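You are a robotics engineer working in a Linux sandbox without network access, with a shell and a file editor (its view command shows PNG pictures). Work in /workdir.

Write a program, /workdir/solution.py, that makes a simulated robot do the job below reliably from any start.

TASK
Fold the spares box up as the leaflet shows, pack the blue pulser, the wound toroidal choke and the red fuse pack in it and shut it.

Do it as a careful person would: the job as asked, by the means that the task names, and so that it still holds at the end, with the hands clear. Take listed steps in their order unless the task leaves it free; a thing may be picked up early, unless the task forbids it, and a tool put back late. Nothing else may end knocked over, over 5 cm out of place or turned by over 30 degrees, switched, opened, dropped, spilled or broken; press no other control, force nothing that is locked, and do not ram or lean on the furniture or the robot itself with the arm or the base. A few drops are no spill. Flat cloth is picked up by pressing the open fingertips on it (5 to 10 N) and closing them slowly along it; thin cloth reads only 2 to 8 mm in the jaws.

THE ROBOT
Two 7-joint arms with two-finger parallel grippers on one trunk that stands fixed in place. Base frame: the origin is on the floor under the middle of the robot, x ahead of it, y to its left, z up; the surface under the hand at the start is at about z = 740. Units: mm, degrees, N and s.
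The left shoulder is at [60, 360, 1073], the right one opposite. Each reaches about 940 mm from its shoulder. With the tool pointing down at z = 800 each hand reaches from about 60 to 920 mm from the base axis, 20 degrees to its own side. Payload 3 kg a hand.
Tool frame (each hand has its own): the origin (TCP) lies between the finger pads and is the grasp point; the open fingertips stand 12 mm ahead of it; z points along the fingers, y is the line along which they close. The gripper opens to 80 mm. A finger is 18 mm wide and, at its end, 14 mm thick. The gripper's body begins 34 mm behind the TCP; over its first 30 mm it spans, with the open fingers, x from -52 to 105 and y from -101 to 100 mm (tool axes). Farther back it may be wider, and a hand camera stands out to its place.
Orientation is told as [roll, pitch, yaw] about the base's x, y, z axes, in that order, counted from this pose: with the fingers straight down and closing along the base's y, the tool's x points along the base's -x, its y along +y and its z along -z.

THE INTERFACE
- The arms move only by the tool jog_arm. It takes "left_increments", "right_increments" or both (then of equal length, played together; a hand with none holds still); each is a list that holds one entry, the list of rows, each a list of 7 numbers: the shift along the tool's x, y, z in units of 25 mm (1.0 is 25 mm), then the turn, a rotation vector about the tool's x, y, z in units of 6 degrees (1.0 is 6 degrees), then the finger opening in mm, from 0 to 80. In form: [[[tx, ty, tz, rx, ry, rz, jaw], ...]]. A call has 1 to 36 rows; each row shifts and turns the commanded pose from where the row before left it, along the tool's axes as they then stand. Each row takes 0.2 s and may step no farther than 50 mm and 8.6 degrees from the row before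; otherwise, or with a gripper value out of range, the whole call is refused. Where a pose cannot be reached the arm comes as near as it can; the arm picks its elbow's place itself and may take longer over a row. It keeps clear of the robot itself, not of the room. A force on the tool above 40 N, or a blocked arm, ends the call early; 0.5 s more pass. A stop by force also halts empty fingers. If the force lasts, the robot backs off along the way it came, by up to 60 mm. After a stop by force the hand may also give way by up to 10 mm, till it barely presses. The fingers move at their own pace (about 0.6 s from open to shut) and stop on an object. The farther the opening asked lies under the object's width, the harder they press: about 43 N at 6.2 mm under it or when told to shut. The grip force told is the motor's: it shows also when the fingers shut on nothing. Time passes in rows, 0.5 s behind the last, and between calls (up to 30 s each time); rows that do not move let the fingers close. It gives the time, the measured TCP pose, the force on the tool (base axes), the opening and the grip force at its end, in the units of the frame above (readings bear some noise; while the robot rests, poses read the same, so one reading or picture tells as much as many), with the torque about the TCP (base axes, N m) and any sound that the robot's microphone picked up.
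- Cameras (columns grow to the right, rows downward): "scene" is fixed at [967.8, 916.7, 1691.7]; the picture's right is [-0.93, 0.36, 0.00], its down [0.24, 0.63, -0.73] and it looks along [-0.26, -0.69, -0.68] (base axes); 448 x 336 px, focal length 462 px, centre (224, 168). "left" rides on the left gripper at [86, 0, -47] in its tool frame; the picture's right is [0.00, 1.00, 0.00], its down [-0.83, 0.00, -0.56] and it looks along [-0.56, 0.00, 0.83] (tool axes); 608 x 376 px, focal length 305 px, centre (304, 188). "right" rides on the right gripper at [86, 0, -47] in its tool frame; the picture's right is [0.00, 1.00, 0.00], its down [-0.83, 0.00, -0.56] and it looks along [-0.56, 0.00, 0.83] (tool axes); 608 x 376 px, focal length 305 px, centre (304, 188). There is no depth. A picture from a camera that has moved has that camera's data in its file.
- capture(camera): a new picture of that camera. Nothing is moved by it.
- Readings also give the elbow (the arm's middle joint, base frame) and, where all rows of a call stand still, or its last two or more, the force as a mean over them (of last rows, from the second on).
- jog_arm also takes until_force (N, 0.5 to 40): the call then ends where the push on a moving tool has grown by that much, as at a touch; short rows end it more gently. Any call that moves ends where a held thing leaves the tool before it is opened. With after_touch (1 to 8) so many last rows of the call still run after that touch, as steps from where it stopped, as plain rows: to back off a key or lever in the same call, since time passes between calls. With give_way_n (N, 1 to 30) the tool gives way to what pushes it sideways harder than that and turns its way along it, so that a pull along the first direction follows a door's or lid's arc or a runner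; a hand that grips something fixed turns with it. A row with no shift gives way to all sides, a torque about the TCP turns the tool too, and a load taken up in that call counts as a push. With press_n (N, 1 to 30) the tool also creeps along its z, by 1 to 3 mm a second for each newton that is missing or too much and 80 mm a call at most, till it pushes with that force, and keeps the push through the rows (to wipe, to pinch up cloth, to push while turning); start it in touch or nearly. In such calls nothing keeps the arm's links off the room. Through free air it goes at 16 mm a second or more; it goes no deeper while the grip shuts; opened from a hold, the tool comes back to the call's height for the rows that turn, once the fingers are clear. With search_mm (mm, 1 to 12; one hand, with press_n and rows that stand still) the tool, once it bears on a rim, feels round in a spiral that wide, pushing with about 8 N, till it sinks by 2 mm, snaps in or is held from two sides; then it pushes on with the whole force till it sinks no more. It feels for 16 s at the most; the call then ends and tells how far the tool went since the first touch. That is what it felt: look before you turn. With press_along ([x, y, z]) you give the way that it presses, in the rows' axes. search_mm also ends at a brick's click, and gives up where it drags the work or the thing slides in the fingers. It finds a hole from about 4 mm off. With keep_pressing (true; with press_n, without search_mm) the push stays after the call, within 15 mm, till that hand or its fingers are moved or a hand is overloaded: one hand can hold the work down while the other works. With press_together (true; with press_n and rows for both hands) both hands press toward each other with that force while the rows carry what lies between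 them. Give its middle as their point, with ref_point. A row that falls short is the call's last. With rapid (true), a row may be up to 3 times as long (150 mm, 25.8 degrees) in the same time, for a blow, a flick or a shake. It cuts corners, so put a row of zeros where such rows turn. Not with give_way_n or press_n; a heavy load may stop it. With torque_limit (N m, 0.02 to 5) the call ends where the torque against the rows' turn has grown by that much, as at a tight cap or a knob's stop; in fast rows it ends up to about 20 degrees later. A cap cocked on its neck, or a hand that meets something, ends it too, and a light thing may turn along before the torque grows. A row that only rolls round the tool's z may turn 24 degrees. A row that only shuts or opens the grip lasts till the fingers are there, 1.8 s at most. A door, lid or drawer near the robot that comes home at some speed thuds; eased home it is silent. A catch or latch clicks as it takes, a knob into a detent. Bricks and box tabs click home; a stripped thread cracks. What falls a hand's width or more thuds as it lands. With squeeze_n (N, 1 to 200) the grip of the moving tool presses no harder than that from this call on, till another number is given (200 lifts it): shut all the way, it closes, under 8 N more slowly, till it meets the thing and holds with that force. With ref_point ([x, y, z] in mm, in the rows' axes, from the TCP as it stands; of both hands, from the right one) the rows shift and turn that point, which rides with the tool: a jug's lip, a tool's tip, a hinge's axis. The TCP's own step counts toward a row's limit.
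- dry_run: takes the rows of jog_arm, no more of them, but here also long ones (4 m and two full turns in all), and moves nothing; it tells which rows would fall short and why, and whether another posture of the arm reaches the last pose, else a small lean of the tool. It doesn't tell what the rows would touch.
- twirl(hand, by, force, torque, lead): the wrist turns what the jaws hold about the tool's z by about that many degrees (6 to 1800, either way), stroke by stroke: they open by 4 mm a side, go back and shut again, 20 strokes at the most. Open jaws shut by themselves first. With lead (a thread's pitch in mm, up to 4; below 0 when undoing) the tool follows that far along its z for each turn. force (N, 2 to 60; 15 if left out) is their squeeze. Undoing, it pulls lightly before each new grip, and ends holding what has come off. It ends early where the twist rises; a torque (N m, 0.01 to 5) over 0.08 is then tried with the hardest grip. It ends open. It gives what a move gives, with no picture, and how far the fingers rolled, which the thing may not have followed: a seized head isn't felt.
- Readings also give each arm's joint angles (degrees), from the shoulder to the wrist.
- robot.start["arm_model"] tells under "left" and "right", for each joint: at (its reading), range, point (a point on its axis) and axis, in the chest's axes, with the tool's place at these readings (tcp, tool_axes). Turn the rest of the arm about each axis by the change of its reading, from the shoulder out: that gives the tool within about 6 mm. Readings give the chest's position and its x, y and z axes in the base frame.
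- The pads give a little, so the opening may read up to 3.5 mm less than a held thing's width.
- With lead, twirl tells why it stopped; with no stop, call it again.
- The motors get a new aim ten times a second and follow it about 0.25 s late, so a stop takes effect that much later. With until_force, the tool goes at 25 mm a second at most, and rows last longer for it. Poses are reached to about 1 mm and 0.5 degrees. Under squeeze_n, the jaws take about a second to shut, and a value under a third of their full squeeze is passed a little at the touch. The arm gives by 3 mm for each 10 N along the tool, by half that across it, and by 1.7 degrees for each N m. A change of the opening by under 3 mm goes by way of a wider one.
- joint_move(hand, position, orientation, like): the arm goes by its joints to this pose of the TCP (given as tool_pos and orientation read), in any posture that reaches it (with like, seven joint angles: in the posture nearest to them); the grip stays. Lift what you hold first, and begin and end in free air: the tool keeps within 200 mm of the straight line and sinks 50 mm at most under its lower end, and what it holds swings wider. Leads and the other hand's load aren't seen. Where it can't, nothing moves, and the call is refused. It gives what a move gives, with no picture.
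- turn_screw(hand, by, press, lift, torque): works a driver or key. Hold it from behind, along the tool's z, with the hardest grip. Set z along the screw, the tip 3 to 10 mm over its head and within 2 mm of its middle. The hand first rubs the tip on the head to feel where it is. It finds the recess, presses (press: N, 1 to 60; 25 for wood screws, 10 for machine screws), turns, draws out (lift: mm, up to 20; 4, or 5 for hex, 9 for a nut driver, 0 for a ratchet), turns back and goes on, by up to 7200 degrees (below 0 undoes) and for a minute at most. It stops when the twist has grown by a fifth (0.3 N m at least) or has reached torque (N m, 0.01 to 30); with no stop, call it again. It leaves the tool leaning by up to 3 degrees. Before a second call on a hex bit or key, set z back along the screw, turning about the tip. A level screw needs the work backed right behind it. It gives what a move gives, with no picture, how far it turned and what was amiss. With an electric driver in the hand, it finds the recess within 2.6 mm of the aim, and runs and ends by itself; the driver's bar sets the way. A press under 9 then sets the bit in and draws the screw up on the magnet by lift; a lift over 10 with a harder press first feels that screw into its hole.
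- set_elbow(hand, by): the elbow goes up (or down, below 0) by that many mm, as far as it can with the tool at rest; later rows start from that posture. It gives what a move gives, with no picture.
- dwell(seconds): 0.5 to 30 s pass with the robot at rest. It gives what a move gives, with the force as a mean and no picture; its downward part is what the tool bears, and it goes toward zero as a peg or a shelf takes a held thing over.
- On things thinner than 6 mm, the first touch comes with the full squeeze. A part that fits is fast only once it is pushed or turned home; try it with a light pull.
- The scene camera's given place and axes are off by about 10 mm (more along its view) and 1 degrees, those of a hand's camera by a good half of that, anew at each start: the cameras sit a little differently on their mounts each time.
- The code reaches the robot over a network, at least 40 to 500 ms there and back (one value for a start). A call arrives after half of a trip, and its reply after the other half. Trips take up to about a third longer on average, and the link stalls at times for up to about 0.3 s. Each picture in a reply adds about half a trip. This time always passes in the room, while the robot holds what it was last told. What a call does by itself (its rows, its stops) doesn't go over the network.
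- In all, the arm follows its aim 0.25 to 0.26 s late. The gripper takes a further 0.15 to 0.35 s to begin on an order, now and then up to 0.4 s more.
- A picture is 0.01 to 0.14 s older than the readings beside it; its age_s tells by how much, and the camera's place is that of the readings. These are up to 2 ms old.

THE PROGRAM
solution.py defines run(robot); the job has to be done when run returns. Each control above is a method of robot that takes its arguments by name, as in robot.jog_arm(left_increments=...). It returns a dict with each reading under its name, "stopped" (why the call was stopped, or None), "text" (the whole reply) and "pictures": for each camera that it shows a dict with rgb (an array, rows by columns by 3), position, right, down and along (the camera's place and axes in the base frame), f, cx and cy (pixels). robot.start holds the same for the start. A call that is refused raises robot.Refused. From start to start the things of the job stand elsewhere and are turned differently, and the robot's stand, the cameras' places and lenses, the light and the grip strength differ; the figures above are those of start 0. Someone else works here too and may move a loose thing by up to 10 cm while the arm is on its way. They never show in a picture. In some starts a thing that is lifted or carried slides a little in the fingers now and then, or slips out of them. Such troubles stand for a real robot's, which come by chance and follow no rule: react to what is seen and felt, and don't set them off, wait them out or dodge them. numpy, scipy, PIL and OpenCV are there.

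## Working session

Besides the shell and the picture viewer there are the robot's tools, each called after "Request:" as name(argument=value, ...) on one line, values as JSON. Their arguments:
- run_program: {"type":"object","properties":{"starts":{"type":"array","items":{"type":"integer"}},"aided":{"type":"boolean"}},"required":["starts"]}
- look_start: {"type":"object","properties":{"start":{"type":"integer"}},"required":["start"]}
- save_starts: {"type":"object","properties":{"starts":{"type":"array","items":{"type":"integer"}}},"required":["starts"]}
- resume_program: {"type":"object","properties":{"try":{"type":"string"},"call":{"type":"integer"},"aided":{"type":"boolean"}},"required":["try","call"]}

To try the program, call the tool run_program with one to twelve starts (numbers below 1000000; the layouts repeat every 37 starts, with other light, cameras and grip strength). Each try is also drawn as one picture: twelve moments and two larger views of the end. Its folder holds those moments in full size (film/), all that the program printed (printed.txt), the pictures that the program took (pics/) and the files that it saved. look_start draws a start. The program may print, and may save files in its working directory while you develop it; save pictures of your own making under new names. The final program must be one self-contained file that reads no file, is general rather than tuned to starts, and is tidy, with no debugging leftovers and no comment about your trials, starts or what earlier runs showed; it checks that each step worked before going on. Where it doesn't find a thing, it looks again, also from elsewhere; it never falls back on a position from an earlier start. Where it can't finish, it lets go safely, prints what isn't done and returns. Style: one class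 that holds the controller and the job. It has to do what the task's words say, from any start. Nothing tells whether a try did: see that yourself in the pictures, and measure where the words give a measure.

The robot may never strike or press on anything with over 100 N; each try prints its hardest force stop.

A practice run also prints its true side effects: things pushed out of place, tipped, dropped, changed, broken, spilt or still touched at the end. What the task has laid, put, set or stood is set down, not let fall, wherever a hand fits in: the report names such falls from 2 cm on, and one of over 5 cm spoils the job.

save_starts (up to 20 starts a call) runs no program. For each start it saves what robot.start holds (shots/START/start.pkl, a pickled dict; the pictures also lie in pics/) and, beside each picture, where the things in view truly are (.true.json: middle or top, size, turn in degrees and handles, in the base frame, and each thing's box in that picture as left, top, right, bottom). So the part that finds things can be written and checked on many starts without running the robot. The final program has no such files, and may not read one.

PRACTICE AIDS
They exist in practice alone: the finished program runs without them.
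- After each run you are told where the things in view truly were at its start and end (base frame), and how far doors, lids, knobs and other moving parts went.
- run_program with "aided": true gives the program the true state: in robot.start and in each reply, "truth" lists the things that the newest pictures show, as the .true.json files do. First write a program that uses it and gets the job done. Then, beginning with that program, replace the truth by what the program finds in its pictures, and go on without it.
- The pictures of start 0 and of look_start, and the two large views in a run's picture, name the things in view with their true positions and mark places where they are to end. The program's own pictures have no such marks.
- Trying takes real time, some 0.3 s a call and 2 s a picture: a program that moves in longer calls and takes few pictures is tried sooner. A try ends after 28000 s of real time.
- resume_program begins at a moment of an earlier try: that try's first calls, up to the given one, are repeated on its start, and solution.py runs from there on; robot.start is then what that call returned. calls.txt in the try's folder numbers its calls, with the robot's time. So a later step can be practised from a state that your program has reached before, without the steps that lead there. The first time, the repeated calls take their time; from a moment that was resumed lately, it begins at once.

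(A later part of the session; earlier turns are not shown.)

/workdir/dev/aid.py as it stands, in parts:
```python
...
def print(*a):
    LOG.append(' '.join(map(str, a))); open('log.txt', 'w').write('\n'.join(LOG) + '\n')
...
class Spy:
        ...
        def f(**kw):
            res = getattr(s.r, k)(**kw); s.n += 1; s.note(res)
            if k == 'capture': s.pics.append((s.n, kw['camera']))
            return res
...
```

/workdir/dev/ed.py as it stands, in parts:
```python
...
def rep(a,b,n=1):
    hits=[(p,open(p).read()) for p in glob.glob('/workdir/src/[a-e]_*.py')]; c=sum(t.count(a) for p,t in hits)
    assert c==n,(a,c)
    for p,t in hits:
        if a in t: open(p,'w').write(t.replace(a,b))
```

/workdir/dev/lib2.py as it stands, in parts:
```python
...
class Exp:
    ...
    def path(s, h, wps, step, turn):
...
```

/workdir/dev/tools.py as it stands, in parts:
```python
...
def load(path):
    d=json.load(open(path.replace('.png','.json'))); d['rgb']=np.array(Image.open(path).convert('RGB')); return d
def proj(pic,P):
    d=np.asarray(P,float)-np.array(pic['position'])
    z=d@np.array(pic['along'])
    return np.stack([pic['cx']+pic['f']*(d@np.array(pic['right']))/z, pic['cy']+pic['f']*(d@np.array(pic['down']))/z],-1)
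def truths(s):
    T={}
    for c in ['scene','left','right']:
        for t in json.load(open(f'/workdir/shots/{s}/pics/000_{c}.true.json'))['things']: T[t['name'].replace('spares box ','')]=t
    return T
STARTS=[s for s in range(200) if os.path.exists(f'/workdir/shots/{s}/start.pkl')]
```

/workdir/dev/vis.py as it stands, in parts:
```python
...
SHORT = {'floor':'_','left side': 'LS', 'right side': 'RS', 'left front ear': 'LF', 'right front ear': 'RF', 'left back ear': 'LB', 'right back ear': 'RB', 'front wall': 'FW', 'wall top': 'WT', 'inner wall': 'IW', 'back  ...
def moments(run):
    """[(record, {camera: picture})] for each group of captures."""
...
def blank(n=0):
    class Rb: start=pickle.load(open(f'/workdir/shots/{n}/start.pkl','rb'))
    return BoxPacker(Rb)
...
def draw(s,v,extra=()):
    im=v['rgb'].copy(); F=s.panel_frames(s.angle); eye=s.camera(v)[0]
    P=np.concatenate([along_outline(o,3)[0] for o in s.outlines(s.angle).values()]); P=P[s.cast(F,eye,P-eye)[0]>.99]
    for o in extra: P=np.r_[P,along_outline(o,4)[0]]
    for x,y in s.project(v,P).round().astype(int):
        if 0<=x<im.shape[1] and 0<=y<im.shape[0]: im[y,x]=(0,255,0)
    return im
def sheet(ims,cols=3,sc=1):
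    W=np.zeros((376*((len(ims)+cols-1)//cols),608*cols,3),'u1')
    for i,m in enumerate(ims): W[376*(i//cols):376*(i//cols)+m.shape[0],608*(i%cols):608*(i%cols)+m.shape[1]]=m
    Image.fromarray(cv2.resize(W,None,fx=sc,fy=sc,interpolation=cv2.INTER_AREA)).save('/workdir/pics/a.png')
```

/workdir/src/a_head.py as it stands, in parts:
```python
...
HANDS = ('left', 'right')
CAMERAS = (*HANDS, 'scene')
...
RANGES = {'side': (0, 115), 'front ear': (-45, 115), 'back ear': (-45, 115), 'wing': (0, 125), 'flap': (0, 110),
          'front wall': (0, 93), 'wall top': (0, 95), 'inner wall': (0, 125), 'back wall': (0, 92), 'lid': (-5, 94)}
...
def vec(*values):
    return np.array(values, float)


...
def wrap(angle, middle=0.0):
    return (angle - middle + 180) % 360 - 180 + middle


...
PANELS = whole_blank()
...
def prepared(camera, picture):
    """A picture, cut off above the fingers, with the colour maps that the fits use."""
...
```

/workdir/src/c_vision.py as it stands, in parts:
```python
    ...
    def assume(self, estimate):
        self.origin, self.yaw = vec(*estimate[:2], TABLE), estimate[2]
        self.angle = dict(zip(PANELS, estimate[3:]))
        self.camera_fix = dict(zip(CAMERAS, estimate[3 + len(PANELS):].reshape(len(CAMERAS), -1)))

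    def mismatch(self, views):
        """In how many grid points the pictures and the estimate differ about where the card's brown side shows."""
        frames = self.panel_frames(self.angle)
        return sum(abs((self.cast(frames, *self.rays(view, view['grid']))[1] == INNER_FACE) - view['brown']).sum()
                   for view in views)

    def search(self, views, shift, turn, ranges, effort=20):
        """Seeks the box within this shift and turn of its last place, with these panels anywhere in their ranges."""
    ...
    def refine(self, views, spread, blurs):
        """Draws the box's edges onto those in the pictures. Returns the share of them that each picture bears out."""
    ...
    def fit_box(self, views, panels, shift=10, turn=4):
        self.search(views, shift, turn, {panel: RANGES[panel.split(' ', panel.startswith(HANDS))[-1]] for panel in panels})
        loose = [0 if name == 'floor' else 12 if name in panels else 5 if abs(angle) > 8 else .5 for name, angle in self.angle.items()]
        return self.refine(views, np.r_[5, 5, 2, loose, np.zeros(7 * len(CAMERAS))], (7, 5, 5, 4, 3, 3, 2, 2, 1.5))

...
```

```bash
cd /workdir && sed -n 241,460p src/d_job.py; cat src/e_run.py
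```

```text
        self.step('folding the flap', lambda: self.angle['flap'] > 52,
                  lambda: self.fold_panel('flap', 112, 15, (self.stagger() + 10, -103), 0), ['flap'])
        room = self.crowding(0)
        for wing, lean, hold_at in (('left wing', 11 + 5 * room, (124, -8 - 25 * room)), ('right wing', 11, (-124, 22 * room))):
            self.step('folding a wing', lambda: self.angle[wing] > 87,
                      lambda: self.fold_panel(wing, 178, lean, hold_at, lean), [wing])
        self.bring_in_reach(self.slide_tray, [(-35, 283, 0, 0), (-25, 265, 0, 22)], [(25, -145, 0, -25)], -140, 200)

    def fold_tray(self):
        self.bring_in_reach(self.slide_blank, [(-145, 0, 0, 0), (92, 101, 0, 12), (-92, 101, 0, 12)],
                            [(145, 0, 0, 0), (-92, -101, 0, -12), (0, -195, 0, -15)], -200, 200)
        self.fold_sides()
        self.fold_ears()
        self.fold_front()

    # ------------------------------------------------------------------ packing

    def obstacles(self, part=None, back_wall=None):
        """Points on the other parts, on the leaflet and, with its back wall at that angle, on the box."""
        outlines = [rectangle(centre, yaw, size, TABLE + size[2])
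                    for name, (centre, yaw, size) in self.parts.items() if name != part]
        if back_wall is not None:
            outlines += self.outlines(dict(self.angle, **{'back wall': back_wall})).values()
        if self.leaflet is not None:
            outlines += list(np.linspace(self.leaflet[:2], self.leaflet[:1:-1], 12))
        return np.concatenate([along_outline(outline, 15)[0] for outline in outlines])

    def clearance(self, hand, pose, points):
        """The least gap between these points and the hand or forearm. Shut jaws are taken to hold a part."""
        axes, span = self.tool_axes(pose), pose[6] / 2 + FINGER_END
        fingers = ((-FINGER, FINGER), (-span, span), (4, 46)) if pose[6] else ((-32, 32), (-42, 42), (-4, 46))
        boxes = np.array(HAND_BOXES + [fingers])
        outside = abs(((points - pose[:3]) @ axes * (1, 1, -1))[:, None] - boxes.mean(2)) - np.ptp(boxes, axis=2) / 2
        gap = (np.linalg.norm(np.maximum(outside, 0), axis=2) + np.minimum(outside.max(2), 0)).min()
        wrist = self.wrist(hand, pose)
        forearm = unit(SHOULDER[hand] - wrist)
        nearest = wrist + np.outer(np.clip((points - wrist) @ forearm, -50, 400), forearm)
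        to_own_shoulder = np.linalg.norm((wrist - SHOULDER[hand])[:2])
        return min(gap, np.linalg.norm(points - nearest, axis=1).min() - 70, (to_own_shoulder - 250) / 3)

    def cheapest(self, options, points, room):
        """Of options (cost, hand, poses), the best once a lack of room around the poses is added to the cost."""
        best = np.inf, None, None
        for cost, hand, poses in sorted(options, key=lambda option: option[0]):
            total = cost
            for pose in poses:
                if total < best[0]:
                    total = max(total, cost + 3 * (room - self.clearance(hand, pose, points)))
            if total < best[0]:
                best = total, hand, poses
        return best

    def plan_grasp(self, part, back_wall):
        """The least awkward grasp as (cost, hand, pose). A far part is taken with the wrist leaning back."""
        centre, yaw, size = self.parts[part]
        options = []
        for hand, turn in itertools.product(HANDS, range(0, 360, 15)):
            skew, az = abs(wrap(4 * turn)) / 4, wrap(yaw + turn, MID_AZIMUTH[hand])
            jaw, twist = min(80, size[0] * abs(sin(turn)) + size[1] * abs(cos(turn)) + 20), abs(az - MID_AZIMUTH[hand])
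            for lean, short in ((0, 0), (-10, 0), (10, 0), (20, 0), (30, 0), (40, 0), (42, 10)):
                tip = centre + vec(*-short * heading(az), max(4, 2 + FINGER * abs(sin(lean))))
                pose = vec(*tip, az, *-lean * heading(az), jaw)
                if self.stretch(hand, pose) < ARM_SPAN + 5 and twist < 150:
                    cost = .6 * abs(lean) + .7 * skew + short + twist / 40
                    cost += (hand == 'left') * (8 + max(0, -centre[1]) / 5)
                    options.append((cost, hand, [pose + vec(0, 0, up, 0, 0, 0, 0) for up in (0, 50, 100)]))
        if not options:
            raise RuntimeError(f'reaching the {part}')
        cost, hand, poses = self.cheapest(options, self.obstacles(part, back_wall), 10)
        return cost, hand, poses[0]

    def plan_carry(self, part, back_wall, hand, grasp, x, y, az):
        """A low way from a grasp to over a place, as (cost, poses). The hand comes upright on the way."""
        start, options = self.in_box(grasp), []
        low = 68 + np.hypot(*start[4:6]) / 2
        for z, turn, (share_x, share_y), out in itertools.product(
                (low, 130, 200), (0, -40, 40, -80, 80), ((.5, .5), (0, .7), (0, .2), (.7, 0)), (0, -30, 30, 70)):
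            via = start[:2] + (vec(x, y) - start[:2]) * (share_x, share_y) + (out * np.sign(start[0]), 0)
            pose, poses = vec(*grasp[:2], TABLE + z, *grasp[3:6], 0), []
            for waypoint in (to(*via, az=start[3] + turn, lx=start[4] / 2, ly=start[5] / 2), to(x, y, lx=0, ly=0), to(az=az)):
                poses += self.interpolate(hand, [waypoint], pose)
                pose = poses[-1]
            if max(self.stretch(hand, pose) for pose in poses) < ARM_SPAN + 5:
                options.append(((z - low) / 4 + len(poses) / 8 + abs(out) / 30, hand, poses))
        return self.cheapest(options, self.obstacles(part, back_wall), 12)[::2]

    def park(self, hand):
        """Takes a hand away from the other one, then up and out to its own side."""
        back, out = (self.in_box(vec(x, y, TABLE, 0, 0, 0, 0))[:2] for x, y in PARKING[hand])
        if np.linalg.norm(self.in_box(self.aim[hand])[:2] - out) > 30:
            aside = to(y=min(0, self.place(hand)[1])) if hand == self.tray_hand else to()
            self.travel(hand, self.upward(hand), aside, to(*back, lx=0, ly=0), to(z=HIGH_Z + 40), to(*out))

    def hover(self, hand, pose):
        """Takes one hand to over a pose by a high way, with the other out of its way."""
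        place = self.waypoint(pose)
        way = [dict(place, z=80, n=3)]
        self.park(self.other(hand))
        if np.linalg.norm((pose - self.aim[hand])[[0, 1, 3]]) > 25:
            way = [self.within_reach(hand, to(z=HIGH_Z)), self.within_reach(hand, dict(place, z=HIGH_Z))] + way
        self.travel(hand, *way)

    def pick(self, part):
        """Grips a part, after a look from close by. Returns the hand and its pose."""
        _, hand, grasp = self.plan_grasp(part, self.angle['back wall'])
        for _ in range(4):
            self.hover(hand, grasp)
            self.locate(part, hand)
            _, hand, grasp = self.plan_grasp(part, self.angle['back wall'])
            if np.linalg.norm((grasp - self.aim[hand])[[0, 1, 3]]) < 20:
                break
        self.hover(hand, grasp)
        self.go(hand, to(z=34, n=2), to(z=grasp[2] - TABLE, n=4), to(jaw=0, n=4), resumes=0)
        if not min(self.parts[part][2][:2]) - 7 < self.reading[hand + '_width'] < grasp[6] - 5:
            raise InterruptedError('the grasp missed')
        return hand, grasp

    def transfer(self, part, x, y, az, floor):
        """Carries a part to a place and sets it down with a light grip, in which it can settle flat."""
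        hand, grasp = self.pick(part)
        width = self.reading[hand + '_width']
        _, poses = self.plan_carry(part, self.angle['back wall'], hand, grasp, x, y, az)
        way = [self.waypoint(pose) for pose in poses]
        self.travel(hand, to(z=way[0]['z'], n=3), *way, to(z=floor + 12 + np.hypot(*grasp[4:6]) / 2, n=3))
        self.parts[part] = self.origin + self.box_axes @ (x, y, floor), *self.parts[part][1:]
        self.go(hand, to(n=2), to(z=floor + 3.5, n=5), squeeze_n=8, resumes=0)
        self.go(hand, to(jaw=min(80, width + 10), n=4), to(z=75, n=4), squeeze_n=200)
        self.locate(part, hand)

    def let_go(self):
        """Opens a hand that is still shut, after lowering what it holds until that touches down."""
        for hand in HANDS:
            if self.aim[hand][6] == 0:
                if self.reading[hand + '_width'] > 15:
                    self.jog({hand: self.interpolate(hand, [to(z=5, n=12)])}, until_force=3)
                self.go(hand, to(jaw=min(80, self.reading[hand + '_width'] + 16), n=4), squeeze_n=200)

    def barred_by_lid(self, part):
        def cost(back_wall):
            grasp_cost, hand, grasp = self.plan_grasp(part, back_wall)
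            return grasp_cost + self.plan_carry(part, back_wall, hand, grasp, *PLACES[part])[0]

        return cost(42) > cost(self.angle['back wall']) + 18

    def fetch(self, part):
        """Brings a part to where the box's side has lain."""
        side = np.sign(self.box_axes[:, 0] @ sum(centre - self.origin for centre, _, _ in self.parts.values()))
        others = [centre for name, (centre, _, _) in self.parts.items() if name != part]

        def room(y):
            spot = self.origin + self.box_axes @ (side * 124, y, 0)
            return min([np.linalg.norm(spot - other) for other in others] + [90]) - abs(y - 30) / 10

        self.transfer(part, side * 124, max(range(-40, 71, 10), key=room), 90 + 90 * side, 0)

    def packed(self, part):
        centre, _, size = self.parts[part]
        return np.linalg.norm((self.box_axes.T @ (centre - self.origin))[:2] - PLACES[part][:2]) < 20 and size[2] < 44

    def pack(self):
        for part in PARTS:
            self.step(f'fetching the {part}', lambda: not self.barred_by_lid(part), lambda: self.fetch(part))
        self.step('folding the back wall', lambda: self.angle['back wall'] > 20, self.raise_lid, ['back wall', 'lid', 'flap'])
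        for part in PARTS:
            self.step(f'packing the {part}', lambda: self.packed(part), lambda: self.transfer(part, *PLACES[part], CARD))

    # ------------------------------------------------------------------ shutting

    def shut_lid(self):
        """One hand swings the lid over; the other keeps the box from sliding and then tucks the flap in."""
        pusher, tucker, x, lean = self.lid_hand, self.tray_hand, self.stagger() / 2, 22
        length, top = FLAP_Y - WALL_Y, TOP_Y - WALL_Y + CARD / 2

        def behind(slope):
            corner = vec(WALL_Y, CARD / 2) + length * heading(slope)
            along = heading(max(slope, 90 - lean))
            return to(-x, *(corner - 20 * along + (FINGER + CARD / 2) * heading(-lean)))

        def on_lid(slope, **more):
            radius, off = np.interp(slope, (90, 135), (128, 102)), CARD / 2 + FINGER * abs(sin(slope + lean))
            return to(-x, *(vec(WALL_Y, top) + radius * heading(slope) + off * heading(slope - 90)), **more)

        def tuck(y, z, n=3):
            return to(x, y - FINGER * cos(25), z - FINGER * sin(25), n=n)

        flap = (self.outlines(self.angle)['flap'] - self.origin) @ self.box_axes
        first = np.clip(azimuth(flap[0, 1:] - (WALL_Y, 0)) - 3, 12, 70)
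        self.station({pusher: to(-x, flap[:, 1].max() + 19, az=90, lx=0, ly=lean, jaw=40),
                      tucker: dict(tuck(-100, 30), az=-90, lx=0, ly=-25, jaw=50)})
        self.move({pusher: [to(z=behind(first)['z'], n=6)], tucker: [tuck(-100, 30, 6), tuck(-82, 30)]})
        self.go(pusher, *(behind(a) for a in np.linspace(first, 90, 12)))
        self.go(pusher, *(on_lid(a) for a in range(95, 131, 5)))
        self.go(tucker, tuck(-135, 30), dict(tuck(-135, 76), jaw=30))
        self.go(pusher, *(on_lid(a) for a in np.linspace(135, 158, 6)))
        self.go(tucker, tuck(-100, 76), tuck(-85, 69), tuck(-72, 66))
        self.go(tucker, tuck(-64, 66))
        self.move({pusher: [on_lid(163, n=3), on_lid(170, n=4)], tucker: [to(n=3), tuck(-68, 64, 4)]})
        self.go(tucker, tuck(-130, 66, 4))
        self.go(pusher, on_lid(176, n=3), on_lid(181, n=4), to(n=10))
        self.go(pusher, to(z=75, n=3))


    def is_shut(self):
        return self.angle['back wall'] + self.angle['lid'] > 172

    def run(self):
        try:
            self.find_box()
            self.fold_tray()
            self.fold_lid()
            self.pack()
            self.step('shutting the lid', self.is_shut, self.shut_lid, ['back wall', 'lid', 'flap'])
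        except (RuntimeError, InterruptedError, self.robot.Refused) as trouble:
            print(f'Not done: {trouble}, and all that follows it.')
            self.let_go()
            self.rise()

def run(robot):
    BoxPacker(robot).run()
```

```bash
cd /workdir && cat dev/aid.py dev/mk dev/S dev/G dev/ed.py dev/vis.py dev/v1.py dev/tools.py dev/ALL dev/P; ls runs | tail -20
```

```text
LOG = []
def print(*a):
    LOG.append(' '.join(map(str, a))); open('log.txt', 'w').write('\n'.join(LOG) + '\n')
import pickle, sys, traceback
np.set_printoptions(precision=1, suppress=True, linewidth=200)
SHORT = {'left side': 'LS', 'right side': 'RS', 'left front ear': 'LF', 'right front ear': 'RF', 'left back ear': 'LB', 'right back ear': 'RB', 'front wall': 'FW', 'wall top': 'WT', 'inner wall': 'IW', 'back wall': 'BW', 'lid': 'LID', 'left wing': 'LW', 'right wing': 'RW', 'flap': 'FL'}
class Spy:
    def __init__(s, robot): s.r = robot; s.start = robot.start; s.Refused = robot.Refused; s.n = 0; s.T = {}; s.note(robot.start); s.pics = []
    def note(s, res):
        s.T.update({t['name'].replace('spares box ', '').replace('lid ', ''): t for t in res.get('truth', [])})
    def __getattr__(s, k):
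        def f(**kw):
            res = getattr(s.r, k)(**kw); s.n += 1; s.note(res)
            if k == 'capture': s.pics.append((s.n, kw['camera']))
            return res
        return f
class Logged(BoxPacker):
    def __init__(s, robot):
        super().__init__(Spy(robot)); s.seen = {}; s.tipped = False; s.records = []
    def true_angles(s):
        sw = lambda k: k if s.mirror > 0 else k.replace('left', '#').replace('right', 'left').replace('#', 'right')
        return {k: s.robot.T[sw(k)]['now'] for k in SHORT if sw(k) in s.robot.T}
    def true_pose(s):
        T = s.robot.T; b = T.get('spares box')
        if not b: return None
        C = vec(*b['centre'][:2], TABLE); y = rotation((0, 0, b['yaw']))[:, 1]
        return C - y * WALL_Y * (1 - cos(b['tilt'])), b['yaw'], b['tilt']
    def state(s):
        now = {}; p = s.true_pose()
        if p: now['box'] = f"{(s.box_axes.T @ (p[0] - s.origin))[:2].round().astype(int)}{wrap(p[1] - s.yaw):.0f}t{p[2]:.0f}"
        now.update({SHORT[k]: f"{v:.0f}".replace('-0', '0') for k, v in s.true_angles().items()})
        for h, sg in zip(HANDS, (1, -1)):
            u = s.reading[h + '_tool_pos'] - SHOULDER[h]; n = unit(np.cross((0, 0, sg), u)); now['e' + h[0]] = str(round((s.reading[h + '_elbow'] - SHOULDER[h]) @ n / 20))
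            now['flip' + h[0]] = str(9 * int(s.reading[h + '_joint angles'][1] < 0))
        ch = {k: v for k, v in now.items() if (v != s.seen.get(k) if k == 'box' else abs(float(v) - float(s.seen.get(k, 0))) > 1)}
        s.seen.update(ch); return ' '.join(f'{k}={v}' for k, v in ch.items())
    def jog(s, tracks, **o):
        moved = [h for h in tracks if abs(np.array(tracks[h]) - s.aim[h]).max() > 1e-6] or list(tracks)
        text = super().jog(tracks, **o); L = s.reading; tracks = moved
        st = [f.name for f in traceback.extract_stack() if f.name not in ('jog', 'move', 'go', '<lambda>', '<genexpr>')]
        extra = [l[:32] if 'passed its limit' in l else l[:200] for l in text.split('\n') if not l.startswith(('time_s', 'left_', 'right_', 'chest', 'left joints', 'right joints', 'stops so'))]
        t = f"#{s.robot.n} {st[-1]} t{L['time_s']:.0f}"
        for h in tracks: t += f" {'A' if h == s.lid_hand else 'B'}{s.place(h)[:3]} F{s.force(h).round().astype(int)} w{L[h + '_width']:.0f}"
        print(t, '|', s.state(), *('// ' + e for e in extra)); s.dump(); return text
    def dump(s):
        keep = {k: v for k, v in s.__dict__.items() if k not in ('robot', 'reading', 'records', 'seen', 'views')}
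        s.records.append(pickle.dumps(dict(n=s.robot.n, state=keep, T=s.robot.T, pics=list(s.robot.pics), true=s.true_angles(), meas={h: s.measured(h) for h in HANDS})))
        pickle.dump(s.records, open('records.pkl', 'wb'))
class Aided(Logged):
    def survey(s, panels=()):
        for h in HANDS + ('scene',) * (s.free_z > 150): s.robot.capture(camera=h)
        s.origin, s.yaw, _ = s.true_pose(); s.angle.update(s.true_angles()); s.true_parts(); s.dump()
    def true_parts(s):
        T = s.robot.T; s.parts = {k: (vec(*T[k]['centre'][:2], TABLE), T[k]['yaw'], PARTS[k]) for k in PARTS if k in T}; s.leaflet = None
        if 'leaflet' in T: s.leaflet = (LEAFLET - (0, 96.5, 0)) @ rotation((0, 0, T['leaflet']['yaw'])).T + (*T['leaflet']['centre'][:2], TABLE)
    def locate(s, part, hand):
        s.robot.capture(camera=hand); s.true_parts(); s.dump()
    def find_box(s):
        s.origin, s.yaw, _ = s.true_pose(); s.first_origin = s.origin
        s.share_work()
        print('yaw', s.yaw, s.origin, s.lid_hand, s.mirror); s.dump()
        s.look_over(); s.true_parts(); s.dump()
    def look(s, h): s.robot.capture(camera=h)
#!/bin/bash
# mk 'python statements' [class] [run call]
cd /workdir; cat src/[a-d]_*.py dev/aid.py > solution.py
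python3 - "$@" >> solution.py <<'P'
import sys,glob,pickle
a=sys.argv[1:]; cls=a[1] if len(a)>1 else 'Aided'
print(f"def run(robot):\n    s = {cls}(robot)")
if len(a)>2:
    f=glob.glob(f'/workdir/runs/{a[2]}*/**/records.pkl',recursive=True)[0]
    R=[pickle.loads(r) for r in pickle.load(open(f,'rb'))]; r=[r for r in R if r['n']<=int(a[3])][-1]
    print(f"    r = pickle.loads({pickle.dumps(r)!r}); s.__dict__.update(r['state']); s.robot.T = {{**r['T'], **s.robot.T}}; s.robot.n = {a[3]}; s.angle.setdefault('floor', 0.)")
print("    try:\n        "+a[0]+"\n    except Exception: print(traceback.format_exc()[-600:])")
P
#!/bin/bash
# short log: only troubles and the state after each step
for d in /workdir/runs/$1*; do echo "== $(basename $d)"; python3 - $d/log.txt <<'P'
import sys,re
st={};out=[];last=''
for l in open(sys.argv[1]):
    l=re.sub(' +',' ',l.strip()).replace('[ ','[')
    if not l.startswith('#'): out.append('\n  '+l[:200]+'\n  '); continue
    f=l.split()[1]; st.update({k:v for k,v in re.findall(r' ([A-Z]+|flip.)=(-?\d+)',l)})
    if '//' in l and not re.search('click',l): out.append('\n  '+l.replace('approached as far as the arm can','')[:230]+'\n  ')
    if f=='rise': out.append(l.split()[0]+' '+','.join(k+v for k,v in st.items())+' '); st={}
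print(''.join(out).replace('\n  \n','\n'))
P
done
#!/bin/bash
# G run from to
awk -v a=$2 -v b=$3 '/^#/{n=substr($1,2)+0} n>=a && n<=b' /workdir/runs/$1*/log.txt | sed 's/  */ /g; s/\[ /[/g; s/ \]/]/g; s/ e[lr]=-*[0-9]*//g; s/ flip.=.//g' | cut -c1-${4:-170}
import glob
def rep(a,b,n=1):
    hits=[(p,open(p).read()) for p in glob.glob('/workdir/src/[a-e]_*.py')]; c=sum(t.count(a) for p,t in hits)
    assert c==n,(a,c)
    for p,t in hits:
        if a in t: open(p,'w').write(t.replace(a,b))
"""Offline vision bench."""
import sys,glob,time; sys.path.insert(0,'/workdir/dev')
from tools import *
exec(''.join(open(f).read() for f in sorted(glob.glob('/workdir/src/[a-d]_*.py'))))
np.set_printoptions(precision=1,suppress=True,linewidth=200)
SHORT = {'floor':'_','left side': 'LS', 'right side': 'RS', 'left front ear': 'LF', 'right front ear': 'RF', 'left back ear': 'LB', 'right back ear': 'RB', 'front wall': 'FW', 'wall top': 'WT', 'inner wall': 'IW', 'back wall': 'BW', 'lid': 'LID', 'left wing': 'LW', 'right wing': 'RW', 'flap': 'FL'}
def moments(run):
    """[(record, {camera: picture})] for each group of captures."""
    d=glob.glob(f'/workdir/runs/{run}')[0]; R=[pickle.loads(r) for r in pickle.load(open(d+'/records.pkl','rb'))]
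    fs=sorted(glob.glob(d+'/pics/*.png')); st={f.split('_')[-1][:-4]:load(f) for f in fs if '/000_' in f}; fs=[f for f in fs if '/000_' not in f]
    G=[]; last=-9
    for (n,c),f in zip(R[-1]['pics'],fs):
        if n!=last+1: G.append([n,{}])
        G[-1][0]=n; G[-1][1][c]=load(f); last=n
    return [(R[0],st)]+[(next(r for r in R if r['n']>=n),p) for n,p in G]
def blank(n=0):
    class Rb: start=pickle.load(open(f'/workdir/shots/{n}/start.pkl','rb'))
    return BoxPacker(Rb)
def set_true(s,r):
    b=r['T']['spares box']; s.origin=vec(*b['centre'][:2],740); s.yaw=b['yaw']; s.mirror=r['state']['mirror']; s.angle=dict.fromkeys(PANELS,0.); s.angle.update(r['true'])
def draw(s,v,extra=()):
    im=v['rgb'].copy(); F=s.panel_frames(s.angle); eye=s.camera(v)[0]
    P=np.concatenate([along_outline(o,3)[0] for o in s.outlines(s.angle).values()]); P=P[s.cast(F,eye,P-eye)[0]>.99]
    for o in extra: P=np.r_[P,along_outline(o,4)[0]]
    for x,y in s.project(v,P).round().astype(int):
        if 0<=x<im.shape[1] and 0<=y<im.shape[0]: im[y,x]=(0,255,0)
    return im
def sheet(ims,cols=3,sc=1):
    W=np.zeros((376*((len(ims)+cols-1)//cols),608*cols,3),'u1')
    for i,m in enumerate(ims): W[376*(i//cols):376*(i//cols)+m.shape[0],608*(i%cols):608*(i%cols)+m.shape[1]]=m
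    Image.fromarray(cv2.resize(W,None,fx=sc,fy=sc,interpolation=cv2.INTER_AREA)).save('/workdir/pics/a.png')
import sys; sys.path.insert(0,'/workdir/dev')
from vis import *
for run in sys.argv[1:]:
    s=blank(); M=moments(run); V=[[prepared(c,p) for c,p in P.items()] for r,P in M[:3]]; t=time.time()
    b=M[0][0]['T']['spares box']; err=lambda:vec(*(s.origin-b['centre'])[:2],wrap(s.yaw-b['yaw']))
    s.find_blank(V[0]); e0=err(); t1=time.time(); s.calibrate(V[0]); e1=err(); q=s.calibrate(V[0]+V[1]+V[2])
    print(run,e0,e1,err(),(np.array(q)*100).astype(int),f'{t1-t:.1f}s {time.time()-t1:.1f}s',*s.camera_fix.values())
    pickle.dump(s.estimate(),open(f'/tmp/cal_{run}.pkl','wb'))
import numpy as np, cv2, json, os, pickle
from PIL import Image
def load(path):
    d=json.load(open(path.replace('.png','.json'))); d['rgb']=np.array(Image.open(path).convert('RGB')); return d
def proj(pic,P):
    d=np.asarray(P,float)-np.array(pic['position'])
    z=d@np.array(pic['along'])
    return np.stack([pic['cx']+pic['f']*(d@np.array(pic['right']))/z, pic['cy']+pic['f']*(d@np.array(pic['down']))/z],-1)
def truths(s):
    T={}
    for c in ['scene','left','right']:
        for t in json.load(open(f'/workdir/shots/{s}/pics/000_{c}.true.json'))['things']: T[t['name'].replace('spares box ','')]=t
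    return T
STARTS=[s for s in range(200) if os.path.exists(f'/workdir/shots/{s}/start.pkl')]
s.look_over(),s.fold_tray(),s.fold_lid(),s.pack(),setattr(s,"stage","shut"),s.shut_lid()
#!/bin/bash
cd /workdir; export OMP_NUM_THREADS=1 OPENBLAS_NUM_THREADS=1
python3 dev/paper.py "$1" 0,1,2,3,4,5,6,8,9,10,11,12,13,14,15,16,17,18 > /tmp/p1 2>&1 &
python3 dev/paper.py "$1" 19,20,21,22,23,24,25,26,27,28,29,30,31,32,33,34,35,36,44 > /tmp/p2 2>&1; wait; cat /tmp/p1 /tmp/p2
061_start6
062_start6
063_start6
064_start6
065_start6
066_start6
067_start6
068_start1
068_start27
068_start29
069_start1
069_start29
069_start4
070_start29
071_start29
072_start15
072_start19
072_start27
072_start32
073_start19
```

```bash
cd /workdir && cat > dev/v2.py <<'E'
import sys; sys.path.insert(0,'/workdir/dev')
from vis import *
run=sys.argv[1]
s=blank(); M=moments(run); s.assume(pickle.load(open(f'/tmp/cal_{run}.pkl','rb'))); s.mirror=M[1][0]['state']['mirror']
prev=dict.fromkeys(PANELS,0.); ims=[]
GR=[['front wall','wall top','inner wall'],['back wall','lid','flap']]
for i,(r,P) in enumerate(M):
    if i<3 or len(P)<2: continue
    tr=dict(prev,**r['true']); d={k:abs(tr[k]-prev[k]) for k in tr}; main=max(d,key=d.get)
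    panels=[main] if d[main]>8 else []
    for g in GR:
        if panels and main in g and not (main=='flap' and d['back wall']<8): panels=g
    prev=tr; V=[prepared(c,p) for c,p in P.items()]; t=time.time()
    b=r['T']['spares box']; o=r['state']['origin']
    if np.linalg.norm(o-s.origin)>25: s.origin=s.origin+(o-s.origin)*.95
    q=s.fit_box(V,panels)
    print(i,r['n'],','.join(SHORT[p] for p in panels),vec(*(s.origin-o)[:2],wrap(s.yaw-b['yaw'])),(np.array(q)*100).astype(int),f'mm{s.mismatch(V):.0f} {time.time()-t:.1f}s',' '.join(f'{SHORT[k]}{s.angle[k]:.0f}/{tr[k]:.0f}' for k in tr if abs(s.angle[k]-tr[k])>5))
    if str(i) in sys.argv[2:]: ims+=[draw(s,v) for v in V]
if ims: sheet(ims,2)
E
export OMP_NUM_THREADS=1; ls /tmp/cal_*; (python3 dev/v2.py 072_start15 > /tmp/o1 &  python3 dev/v2.py 072_start27 > /tmp/o2; wait); cat /tmp/o1 /tmp/o2
```

```text
/tmp/cal_068_start1.pkl
/tmp/cal_068_start29.pkl
/tmp/cal_072_start15.pkl
/tmp/cal_072_start19.pkl
/tmp/cal_072_start27.pkl
/tmp/cal_072_start32.pkl
3 16 LS [0.5 0.1 0. ] [88 86] mm105 1.3s 
4 27 RS [ 0.6  0.  -0.3] [68 82] mm161 1.3s RF0/-31 RB0/-31
5 34 LS [ 0.8 -0.4 -0.2] [77 68] mm181 1.4s LF-0/-17 RF0/-31 LB0/-17 RB-0/-31
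6 40 LF [-0.3 -0.2 -0.7] [81 76] mm279 1.4s RF-0/-31 LB0/-18 RB0/-31
7 46 RF [ 0.  -0.4 -0.7] [85 77] mm186 1.3s LB-0/-18 RB0/-31
8 52 LB [ 0.4 -0.1 -0.5] [84 79] mm158 1.4s RB0/-31
9 58 RB [-0.1 -0.5 -0.7] [85 81] mm97 1.4s 
10 68 FW,WT,IW [-1.3 -0.4  0.1] [82 82] mm96 2.0s WT50/7 IW22/68
11 74 FW,WT,IW [-0.6 -0.9  0. ] [83 83] mm98 1.9s FW35/41 WT18/6
12 92 FW,WT,IW [-1.3 -1.5  0.1] [59 77] mm167 1.9s FW38/89 WT96/84 IW73/95 LF84/90 RF83/90
13 97  [-0.7 -0.7  0. ] [56 85] mm82 1.0s FW43/89 WT96/82 IW73/97 LF83/90 RF84/90
14 111 FL [ 0.9  1.  -0.3] [84 81] mm50 1.2s FW43/89 WT96/82 IW73/97 LF83/90 RF84/90
15 123  [0.5 0.1 0.3] [84 82] mm72 1.1s FW43/89 WT96/82 IW73/97 LF83/90 RF84/90 LW0/7
16 135 LW [ 1.3  0.3 -0.5] [84 80] mm82 1.4s FW43/89 WT96/82 IW73/97 LF83/90 RF84/90
17 146 RW [0.7 0.2 0.3] [83 81] mm74 1.4s FW43/89 WT96/82 IW73/97 LF83/90 RF84/90
18 155 BW,LID,FL [ 1.  -0.9 -0. ] [85 82 85] mm295 3.0s FW79/90 WT99/82 IW75/97 LF81/90 RF82/90
21 168  [ 1.1 -2.3  0.1] [84 78 85] mm202 1.6s WT92/82 IW80/97
24 180  [ 0.9 -2.1  0.1] [84 84 86] mm212 1.6s IW83/97
27 192  [ 0.6 -1.4  0.1] [82 80 86] mm342 1.5s WT88/82 IW87/97 LF83/90
28 208 BW,LID,FL [1.  0.4 0.2] [73 65 87] mm171 2.9s WT92/82 IW87/97 FL51/88
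3 11  [0.1 0.6 0.2] [85 86] mm64 1.0s 
4 16  [-0.1  0.1  0.5] [85 85] mm80 1.0s 
5 25 LS [-0.7 -0.4  0.3] [85 86] mm105 1.3s 
6 36 RS [ 0.4 -0.4 -0.6] [80 65] mm161 1.4s RF0/-32 RB-0/-32
7 43 LS [-1.  -0.2 -0.7] [58 72] mm140 1.4s LF-0/-25 RF-0/-32 LB0/-25 RB-0/-32
8 49 LF [-0.3  1.2  0.4] [76 77] mm238 1.4s RF-0/-32 LB0/-25 RB-0/-32
9 55 RF [-0.6  0.8  0.4] [76 82] mm170 1.4s LB0/-25 RB0/-32
10 62 LB [ 0.1  0.7 -0.5] [78 81] mm111 1.4s RB0/-32
11 68 RB [0.1 0.9 0.1] [83 80] mm65 1.4s 
12 78 FW,WT,IW [ 0.   0.6 -0.1] [83 81] mm67 1.9s WT23/64 IW57/8
13 84 FW,WT,IW [-0.2  0.7 -0.1] [82 76] mm112 1.9s FW-13/42 WT82/46 IW40/0
14 99 FW,WT,IW [0.3 0.  0.2] [84 74] mm80 1.8s WT78/90 IW97/89 LF84/90 RF83/90
15 104  [ 0.1  0.5 -0. ] [86 71] mm60 1.1s WT79/90 IW96/89 RF85/90
16 115 FL [-0.  1.  0.] [85 83] mm47 1.3s WT79/90 IW96/89 RF85/90
17 125 LW [-1.1 -0.5 -0.1] [80 82] mm54 1.4s WT80/90 IW98/89 RF85/90
18 135 RW [-0.1 -0.2 -0.2] [80 77] mm52 1.4s WT81/90 IW98/89 RF85/90
19 140  [-0.5  0.1 -0.1] [80 71] mm33 1.1s WT80/90 IW95/89 LF83/90 RF84/90
20 149 BW,LID,FL [ 0.4  0.  -0.3] [80 77 84] mm170 3.0s WT81/90 IW98/89
23 162  [ 0.4  0.9 -0.4] [82 77 83] mm313 1.6s WT81/90 IW96/89
26 174  [-0.5  0.7 -0.6] [82 82 82] mm327 1.6s WT81/90 IW96/89
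29 186  [-0.4  2.2 -0.5] [82 79 83] mm339 1.6s RF84/90
30 203 BW,LID,FL [0.8 1.6 0.2] [81 70 85] mm210 3.0s FW102/89 FL49/86
```

```bash
cd /workdir && export OMP_NUM_THREADS=1; python3 dev/v2.py 072_start15 10 11 12 > /dev/null
```

```text
(no output)
```

View /workdir/pics/a.png

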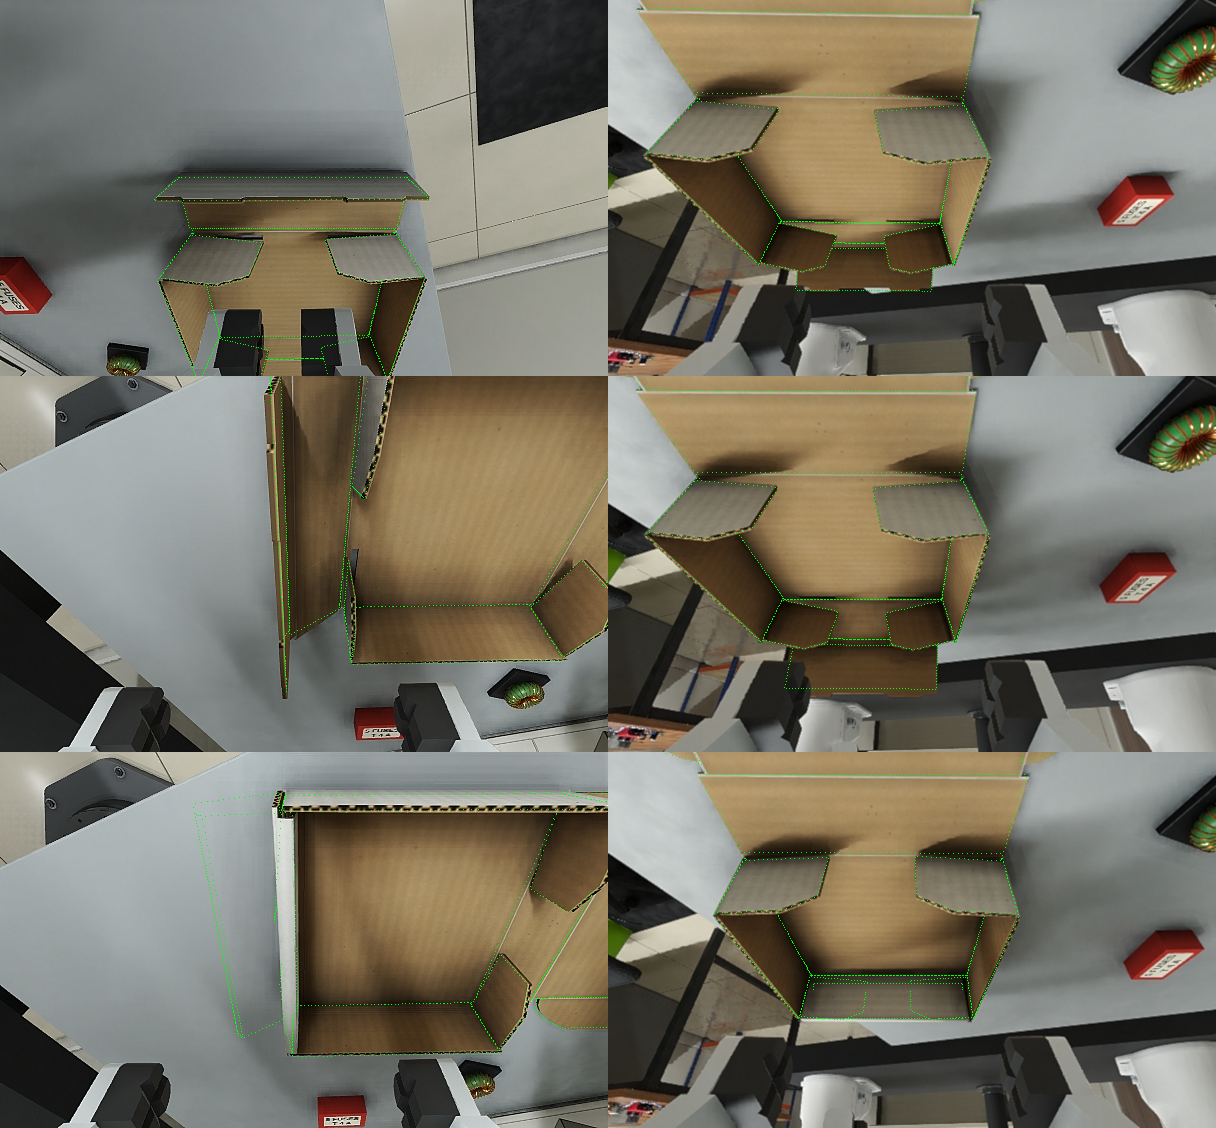

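```bash
cd /workdir && python3 - <<'E'
import sys; sys.path.insert(0,'dev')
from ed import rep
rep('''"""Draws the box's edges onto those in the pictures. Returns the share of them that each picture bears out."""''','''"""Draws the box's edges onto those in the pictures. Returns how well these bear out each point in sight."""''')
rep('''        return [edges[2][seen].mean() for edges, seen in zip(found, shown) if seen.sum() > 40]
''','''        return weights[np.concatenate(shown)]
''')
rep('''    def fit_box(self, views, panels, shift=10, turn=4):
        self.search(views, shift, turn, {panel: RANGES[panel.split(' ', panel.startswith(HANDS))[-1]] for panel in panels})
        loose = [0 if name == 'floor' else 12 if name in panels else 5 if abs(angle) > 8 else .5 for name, angle in self.angle.items()]
        return self.refine(views, np.r_[5, 5, 2, loose, np.zeros(7 * len(CAMERAS))], (7, 5, 5, 4, 3, 3, 2, 2, 1.5))
''','''    def fit_box(self, views, expected, shift=10, turn=4):
        """Fits the box from how it was and from how it should be now. Returns the share of edges that the best fit finds."""
        ranges = {panel: RANGES[re.sub('left |right ', '', panel)] for panel in expected}
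        before, fits = self.estimate(), []
        for angles, free in ((expected, {}), ({}, {}), (expected, ranges), ({}, ranges))[:4 if expected else 1]:
            self.assume(before)
            self.angle.update(angles)
            self.search(views, shift, turn, free, 20 if free or shift > 10 else 6)
            loose = [12 if name in expected else 5 if abs(angle) > 8 else .5 for name, angle in self.angle.items()]
            support = self.refine(views, np.r_[5, 5, 2, 0, loose[1:], np.zeros(7 * len(CAMERAS))], (9, 7, 5, 5, 4, 3, 3, 2, 2, 1.5))
            fits.append((self.mismatch(views) + np.sum(.8 - support), support.mean(), self.estimate()))
        _, share, estimate = min(fits, key=lambda fit: fit[0])
        self.assume(estimate)
        self.fits = fits
        return share
''')
E
cat > dev/v2.py <<'E'
import sys; sys.path.insert(0,'/workdir/dev')
from vis import *
run=sys.argv[1]
s=blank(); M=moments(run); s.assume(pickle.load(open(f'/tmp/cal_{run}.pkl','rb'))); s.mirror=M[1][0]['state']['mirror']
prev=dict.fromkeys(PANELS,0.); ims=[]
F=['front wall','wall top','inner wall']; B=['back wall','lid','flap']
for i,(r,P) in enumerate(M):
    if i<3 or len(P)<2: continue
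    tr=dict(prev,**r['true']); d={k:abs(tr[k]-prev[k]) for k in tr}; main=max(d,key=d.get); ex={}
    if d[main]>8:
        w=main.split()[0]
        if 'side' in main: ex={main:82,w+' front ear':-22,w+' back ear':-22} if tr[main]>60 else {main:40}
        elif 'ear' in main: ex={main:85}
        elif main in F: ex=dict(zip(F,(89,85,95) if tr[F[0]]>70 else (41,10,45) if tr[F[0]]>20 else (0,15,58)))
        elif 'wing' in main: ex={main:95}
        elif d['back wall']<8: ex={main:62}
        else: ex=dict(zip(B,(89,92,87) if tr[B[0]]>70 else (35,5,53)))
    prev=tr; V=[prepared(c,p) for c,p in P.items()]; t=time.time()
    b=r['T']['spares box']; o=r['state']['origin']
    if np.linalg.norm(o-s.origin)>25: s.origin=s.origin+(o-s.origin)*.95
    q=s.fit_box(V,ex)
    print(i,','.join(SHORT[p] for p in ex),vec(*(s.origin-o)[:2],wrap(s.yaw-b['yaw'])),int(q*100),[int(f[0]) for f in s.fits],f'{time.time()-t:.0f}s',' '.join(f'{SHORT[k]}{s.angle[k]:.0f}/{tr[k]:.0f}' for k in tr if abs(s.angle[k]-tr[k])>(3 if k in ex else 12)))
    if str(i) in sys.argv[2:]: ims+=[draw(s,v) for v in V]
if ims: sheet(ims,2)
E
export OMP_NUM_THREADS=1; (python3 dev/v2.py 072_start15 > /tmp/o1 &  python3 dev/v2.py 072_start27 > /tmp/o2; wait); cat /tmp/o1 /tmp/o2
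python3 - <<'E'
import sys; sys.path.insert(0,'/workdir/dev')
from tools import *
from collections import Counter
print(Counter(k for s in STARTS for k in truths(s)))
E
```

```text
3 LS [0.5 0.1 0. ] 87 [28, 199, 27, 28] 4s 
4 RS,RF,RB [ 0.4  0.  -0.2] 86 [26, 709, 26, 25] 5s 
5 LS,LF,LB [ 0.9 -0.2 -0.3] 84 [62, 372, 62, 61] 5s 
6 LF [-0.3 -0.1 -0.7] 84 [80, 270, 80, 81] 4s 
7 RF [-0.1 -0.4 -0.7] 83 [66, 259, 65, 65] 4s 
8 LB [ 0.3 -0.1 -0.5] 83 [76, 252, 76, 75] 4s 
9 RB [-0.1 -0.5 -0.7] 83 [57, 222, 57, 56] 4s 
10 FW,WT,IW [-1.2 -0.5  0.1] 83 [69, 418, 70, 68] 5s FW5/1 WT14/7 IW56/68
11 FW,WT,IW [-0.5 -0.9 -0. ] 83 [70, 65, 73, 84] 4s FW33/41 IW56/42
12 FW,WT,IW [-1.5 -0.7 -0.3] 80 [131, 652, 126, 110] 4s FW93/89 WT70/84 IW104/95
13  [-0.9 -0.3 -0. ] 74 [147] 0s WT70/82
14 FL [ 0.9  1.  -0.3] 83 [31, 182, 33, 34] 3s WT70/82
15  [0.5 0.1 0.3] 83 [46] 0s 
16 LW [ 1.3  0.3 -0.5] 83 [57, 233, 56, 58] 3s 
17 RW [0.7 0.1 0.4] 82 [54, 246, 54, 53] 3s 
18 BW,LID,FL [ 0.2 -0.5  0. ] 84 [241, 1032, 149, 148] 7s 
21  [ 0.4 -2.1  0.1] 82 [139] 1s 
24  [ 0.8 -2.   0.1] 85 [117] 1s WT70/82
27  [ 0.6 -1.4  0.1] 84 [260] 1s 
28 BW,LID,FL [1.  0.4 0. ] 81 [158, 1024, 160, 146] 7s LID89/92 FL53/88
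3  [0.1 0.6 0.3] 86 [21] 1s 
4  [-0.1  0.2  0.5] 85 [38] 0s 
5 LS [-0.7 -0.4  0.3] 85 [49, 62, 47, 49] 4s 
6 RS,RF,RB [ 0.3 -0.4 -0.6] 84 [34, 465, 33, 34] 5s 
7 LS,LF,LB [-0.9 -0.1 -0.7] 81 [65, 378, 67, 67] 5s 
8 LF [-0.2  1.2  0.5] 82 [40, 208, 40, 41] 4s 
9 RF [-0.6  0.8  0.4] 82 [45, 238, 45, 44] 4s 
10 LB [ 0.1  0.7 -0.5] 81 [45, 207, 46, 45] 4s 
11 RB [0.1 0.9 0.1] 81 [50, 189, 47, 51] 4s 
12 FW,WT,IW [-0.1  0.7 -0.1] 82 [43, 402, 55, 52] 4s WT19/64 IW60/8
13 FW,WT,IW [-0.2  0.7 -0.1] 84 [24, 299, 25, 42] 5s FW45/42 WT25/46 IW19/0
14 FW,WT,IW [ 0.3 -0.2  0.1] 79 [83, 621, 84, 83] 5s WT81/90 IW95/89
15  [ 0.2  0.4 -0. ] 76 [86] 0s 
16 FL [-0.   1.2  0. ] 84 [25, 193, 23, 24] 3s 
17 LW [-1.1 -0.5 -0.1] 81 [39, 217, 40, 40] 4s 
18 RW [-0.1 -0.2 -0.2] 79 [53, 223, 52, 53] 3s 
19  [-0.6 -0.3  0.1] 74 [83] 0s 
20 BW,LID,FL [ 0.4 -0.1 -0.3] 78 [229, 699, 211, 207] 7s 
23  [ 0.5  0.9 -0.5] 77 [383] 1s 
26  [-0.5  0.7 -0.6] 82 [280] 1s 
29  [-0.4  2.2 -0.6] 81 [298] 1s 
30 BW,LID,FL [0.4 1.6 0.2] 81 [198, 1392, 185, 211] 7s FW102/89 LID90/93 FL82/86
Counter({'spares box': 39, 'blue pulser': 39, 'inside': 39, 'wound toroidal choke': 39, 'red fuse pack': 39, 'back wall': 39, 'left back ear': 38, 'left side': 34, 'left lid wing': 34, 'right side': 33, 'lid': 32, 'left front ear': 30, 'right front ear': 30, 'leaflet': 30, 'right back ear': 28, 'front wall': 27, 'inner wall': 20, 'wall top': 20, 'right lid wing': 16, 'lid flap': 14, 'small toroid': 4})
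```

```bash
cd /workdir && python3 - <<'E'
import sys; sys.path.insert(0,'/workdir/dev')
from vis import *
rows=[]
for s in STARTS:
    T=truths(s)
    if 'small toroid' in T: print(s,T['small toroid'])
# crops of parts in start pictures
tiles=[]
for s in STARTS[:39]:
    T=truths(s); 
    for c in ('left','right'):
        p=load(f'/workdir/shots/{s}/pics/000_{c}.png')
        if 'small toroid' in T:
            u,v=proj(p,T['small toroid']['centre']).astype(int)
            if 0<u<608 and 0<v<300:
                im=cv2.copyMakeBorder(p['rgb'],80,80,80,80,0)[v:v+160,u:u+160]; tiles.append(cv2.resize(im,None,fx=1.5,fy=1.5))
M=moments('072_start27')+moments('072_start15')
for r,P in M:
    if len(P)==1: tiles.append(cv2.resize(list(P.values())[0]['rgb'][40:340,154:454],(240,240),interpolation=cv2.INTER_AREA))
print(len(tiles))
while len(tiles)%6: tiles.append(np.zeros((240,240,3),'u1'))
Image.fromarray(np.vstack([np.hstack(tiles[i:i+6]) for i in range(0,len(tiles),6)])).save('pics/a.png')
E
```

```text
2 {'name': 'small toroid', 'centre': [762.0, 542.0, 757.0], 'size': [122.0, 119.0, 34.0], 'yaw': -135.0, 'tilt': 0, 'foot_top_z': [740.0, 774.0]}
3 {'name': 'small toroid', 'centre': [832.0, 401.0, 757.0], 'size': [122.0, 119.0, 34.0], 'yaw': -135.0, 'tilt': 0, 'foot_top_z': [740.0, 774.0]}
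31 {'name': 'small toroid', 'centre': [922.0, 45.0, 757.0], 'size': [122.0, 119.0, 34.0], 'yaw': 180.0, 'tilt': 0, 'foot_top_z': [740.0, 774.0], 'box': [438, 283, 505, 322]}
33 {'name': 'small toroid', 'centre': [922.0, 45.0, 757.0], 'size': [122.0, 119.0, 34.0], 'yaw': 180.0, 'tilt': 0, 'foot_top_z': [740.0, 774.0]}
16
```

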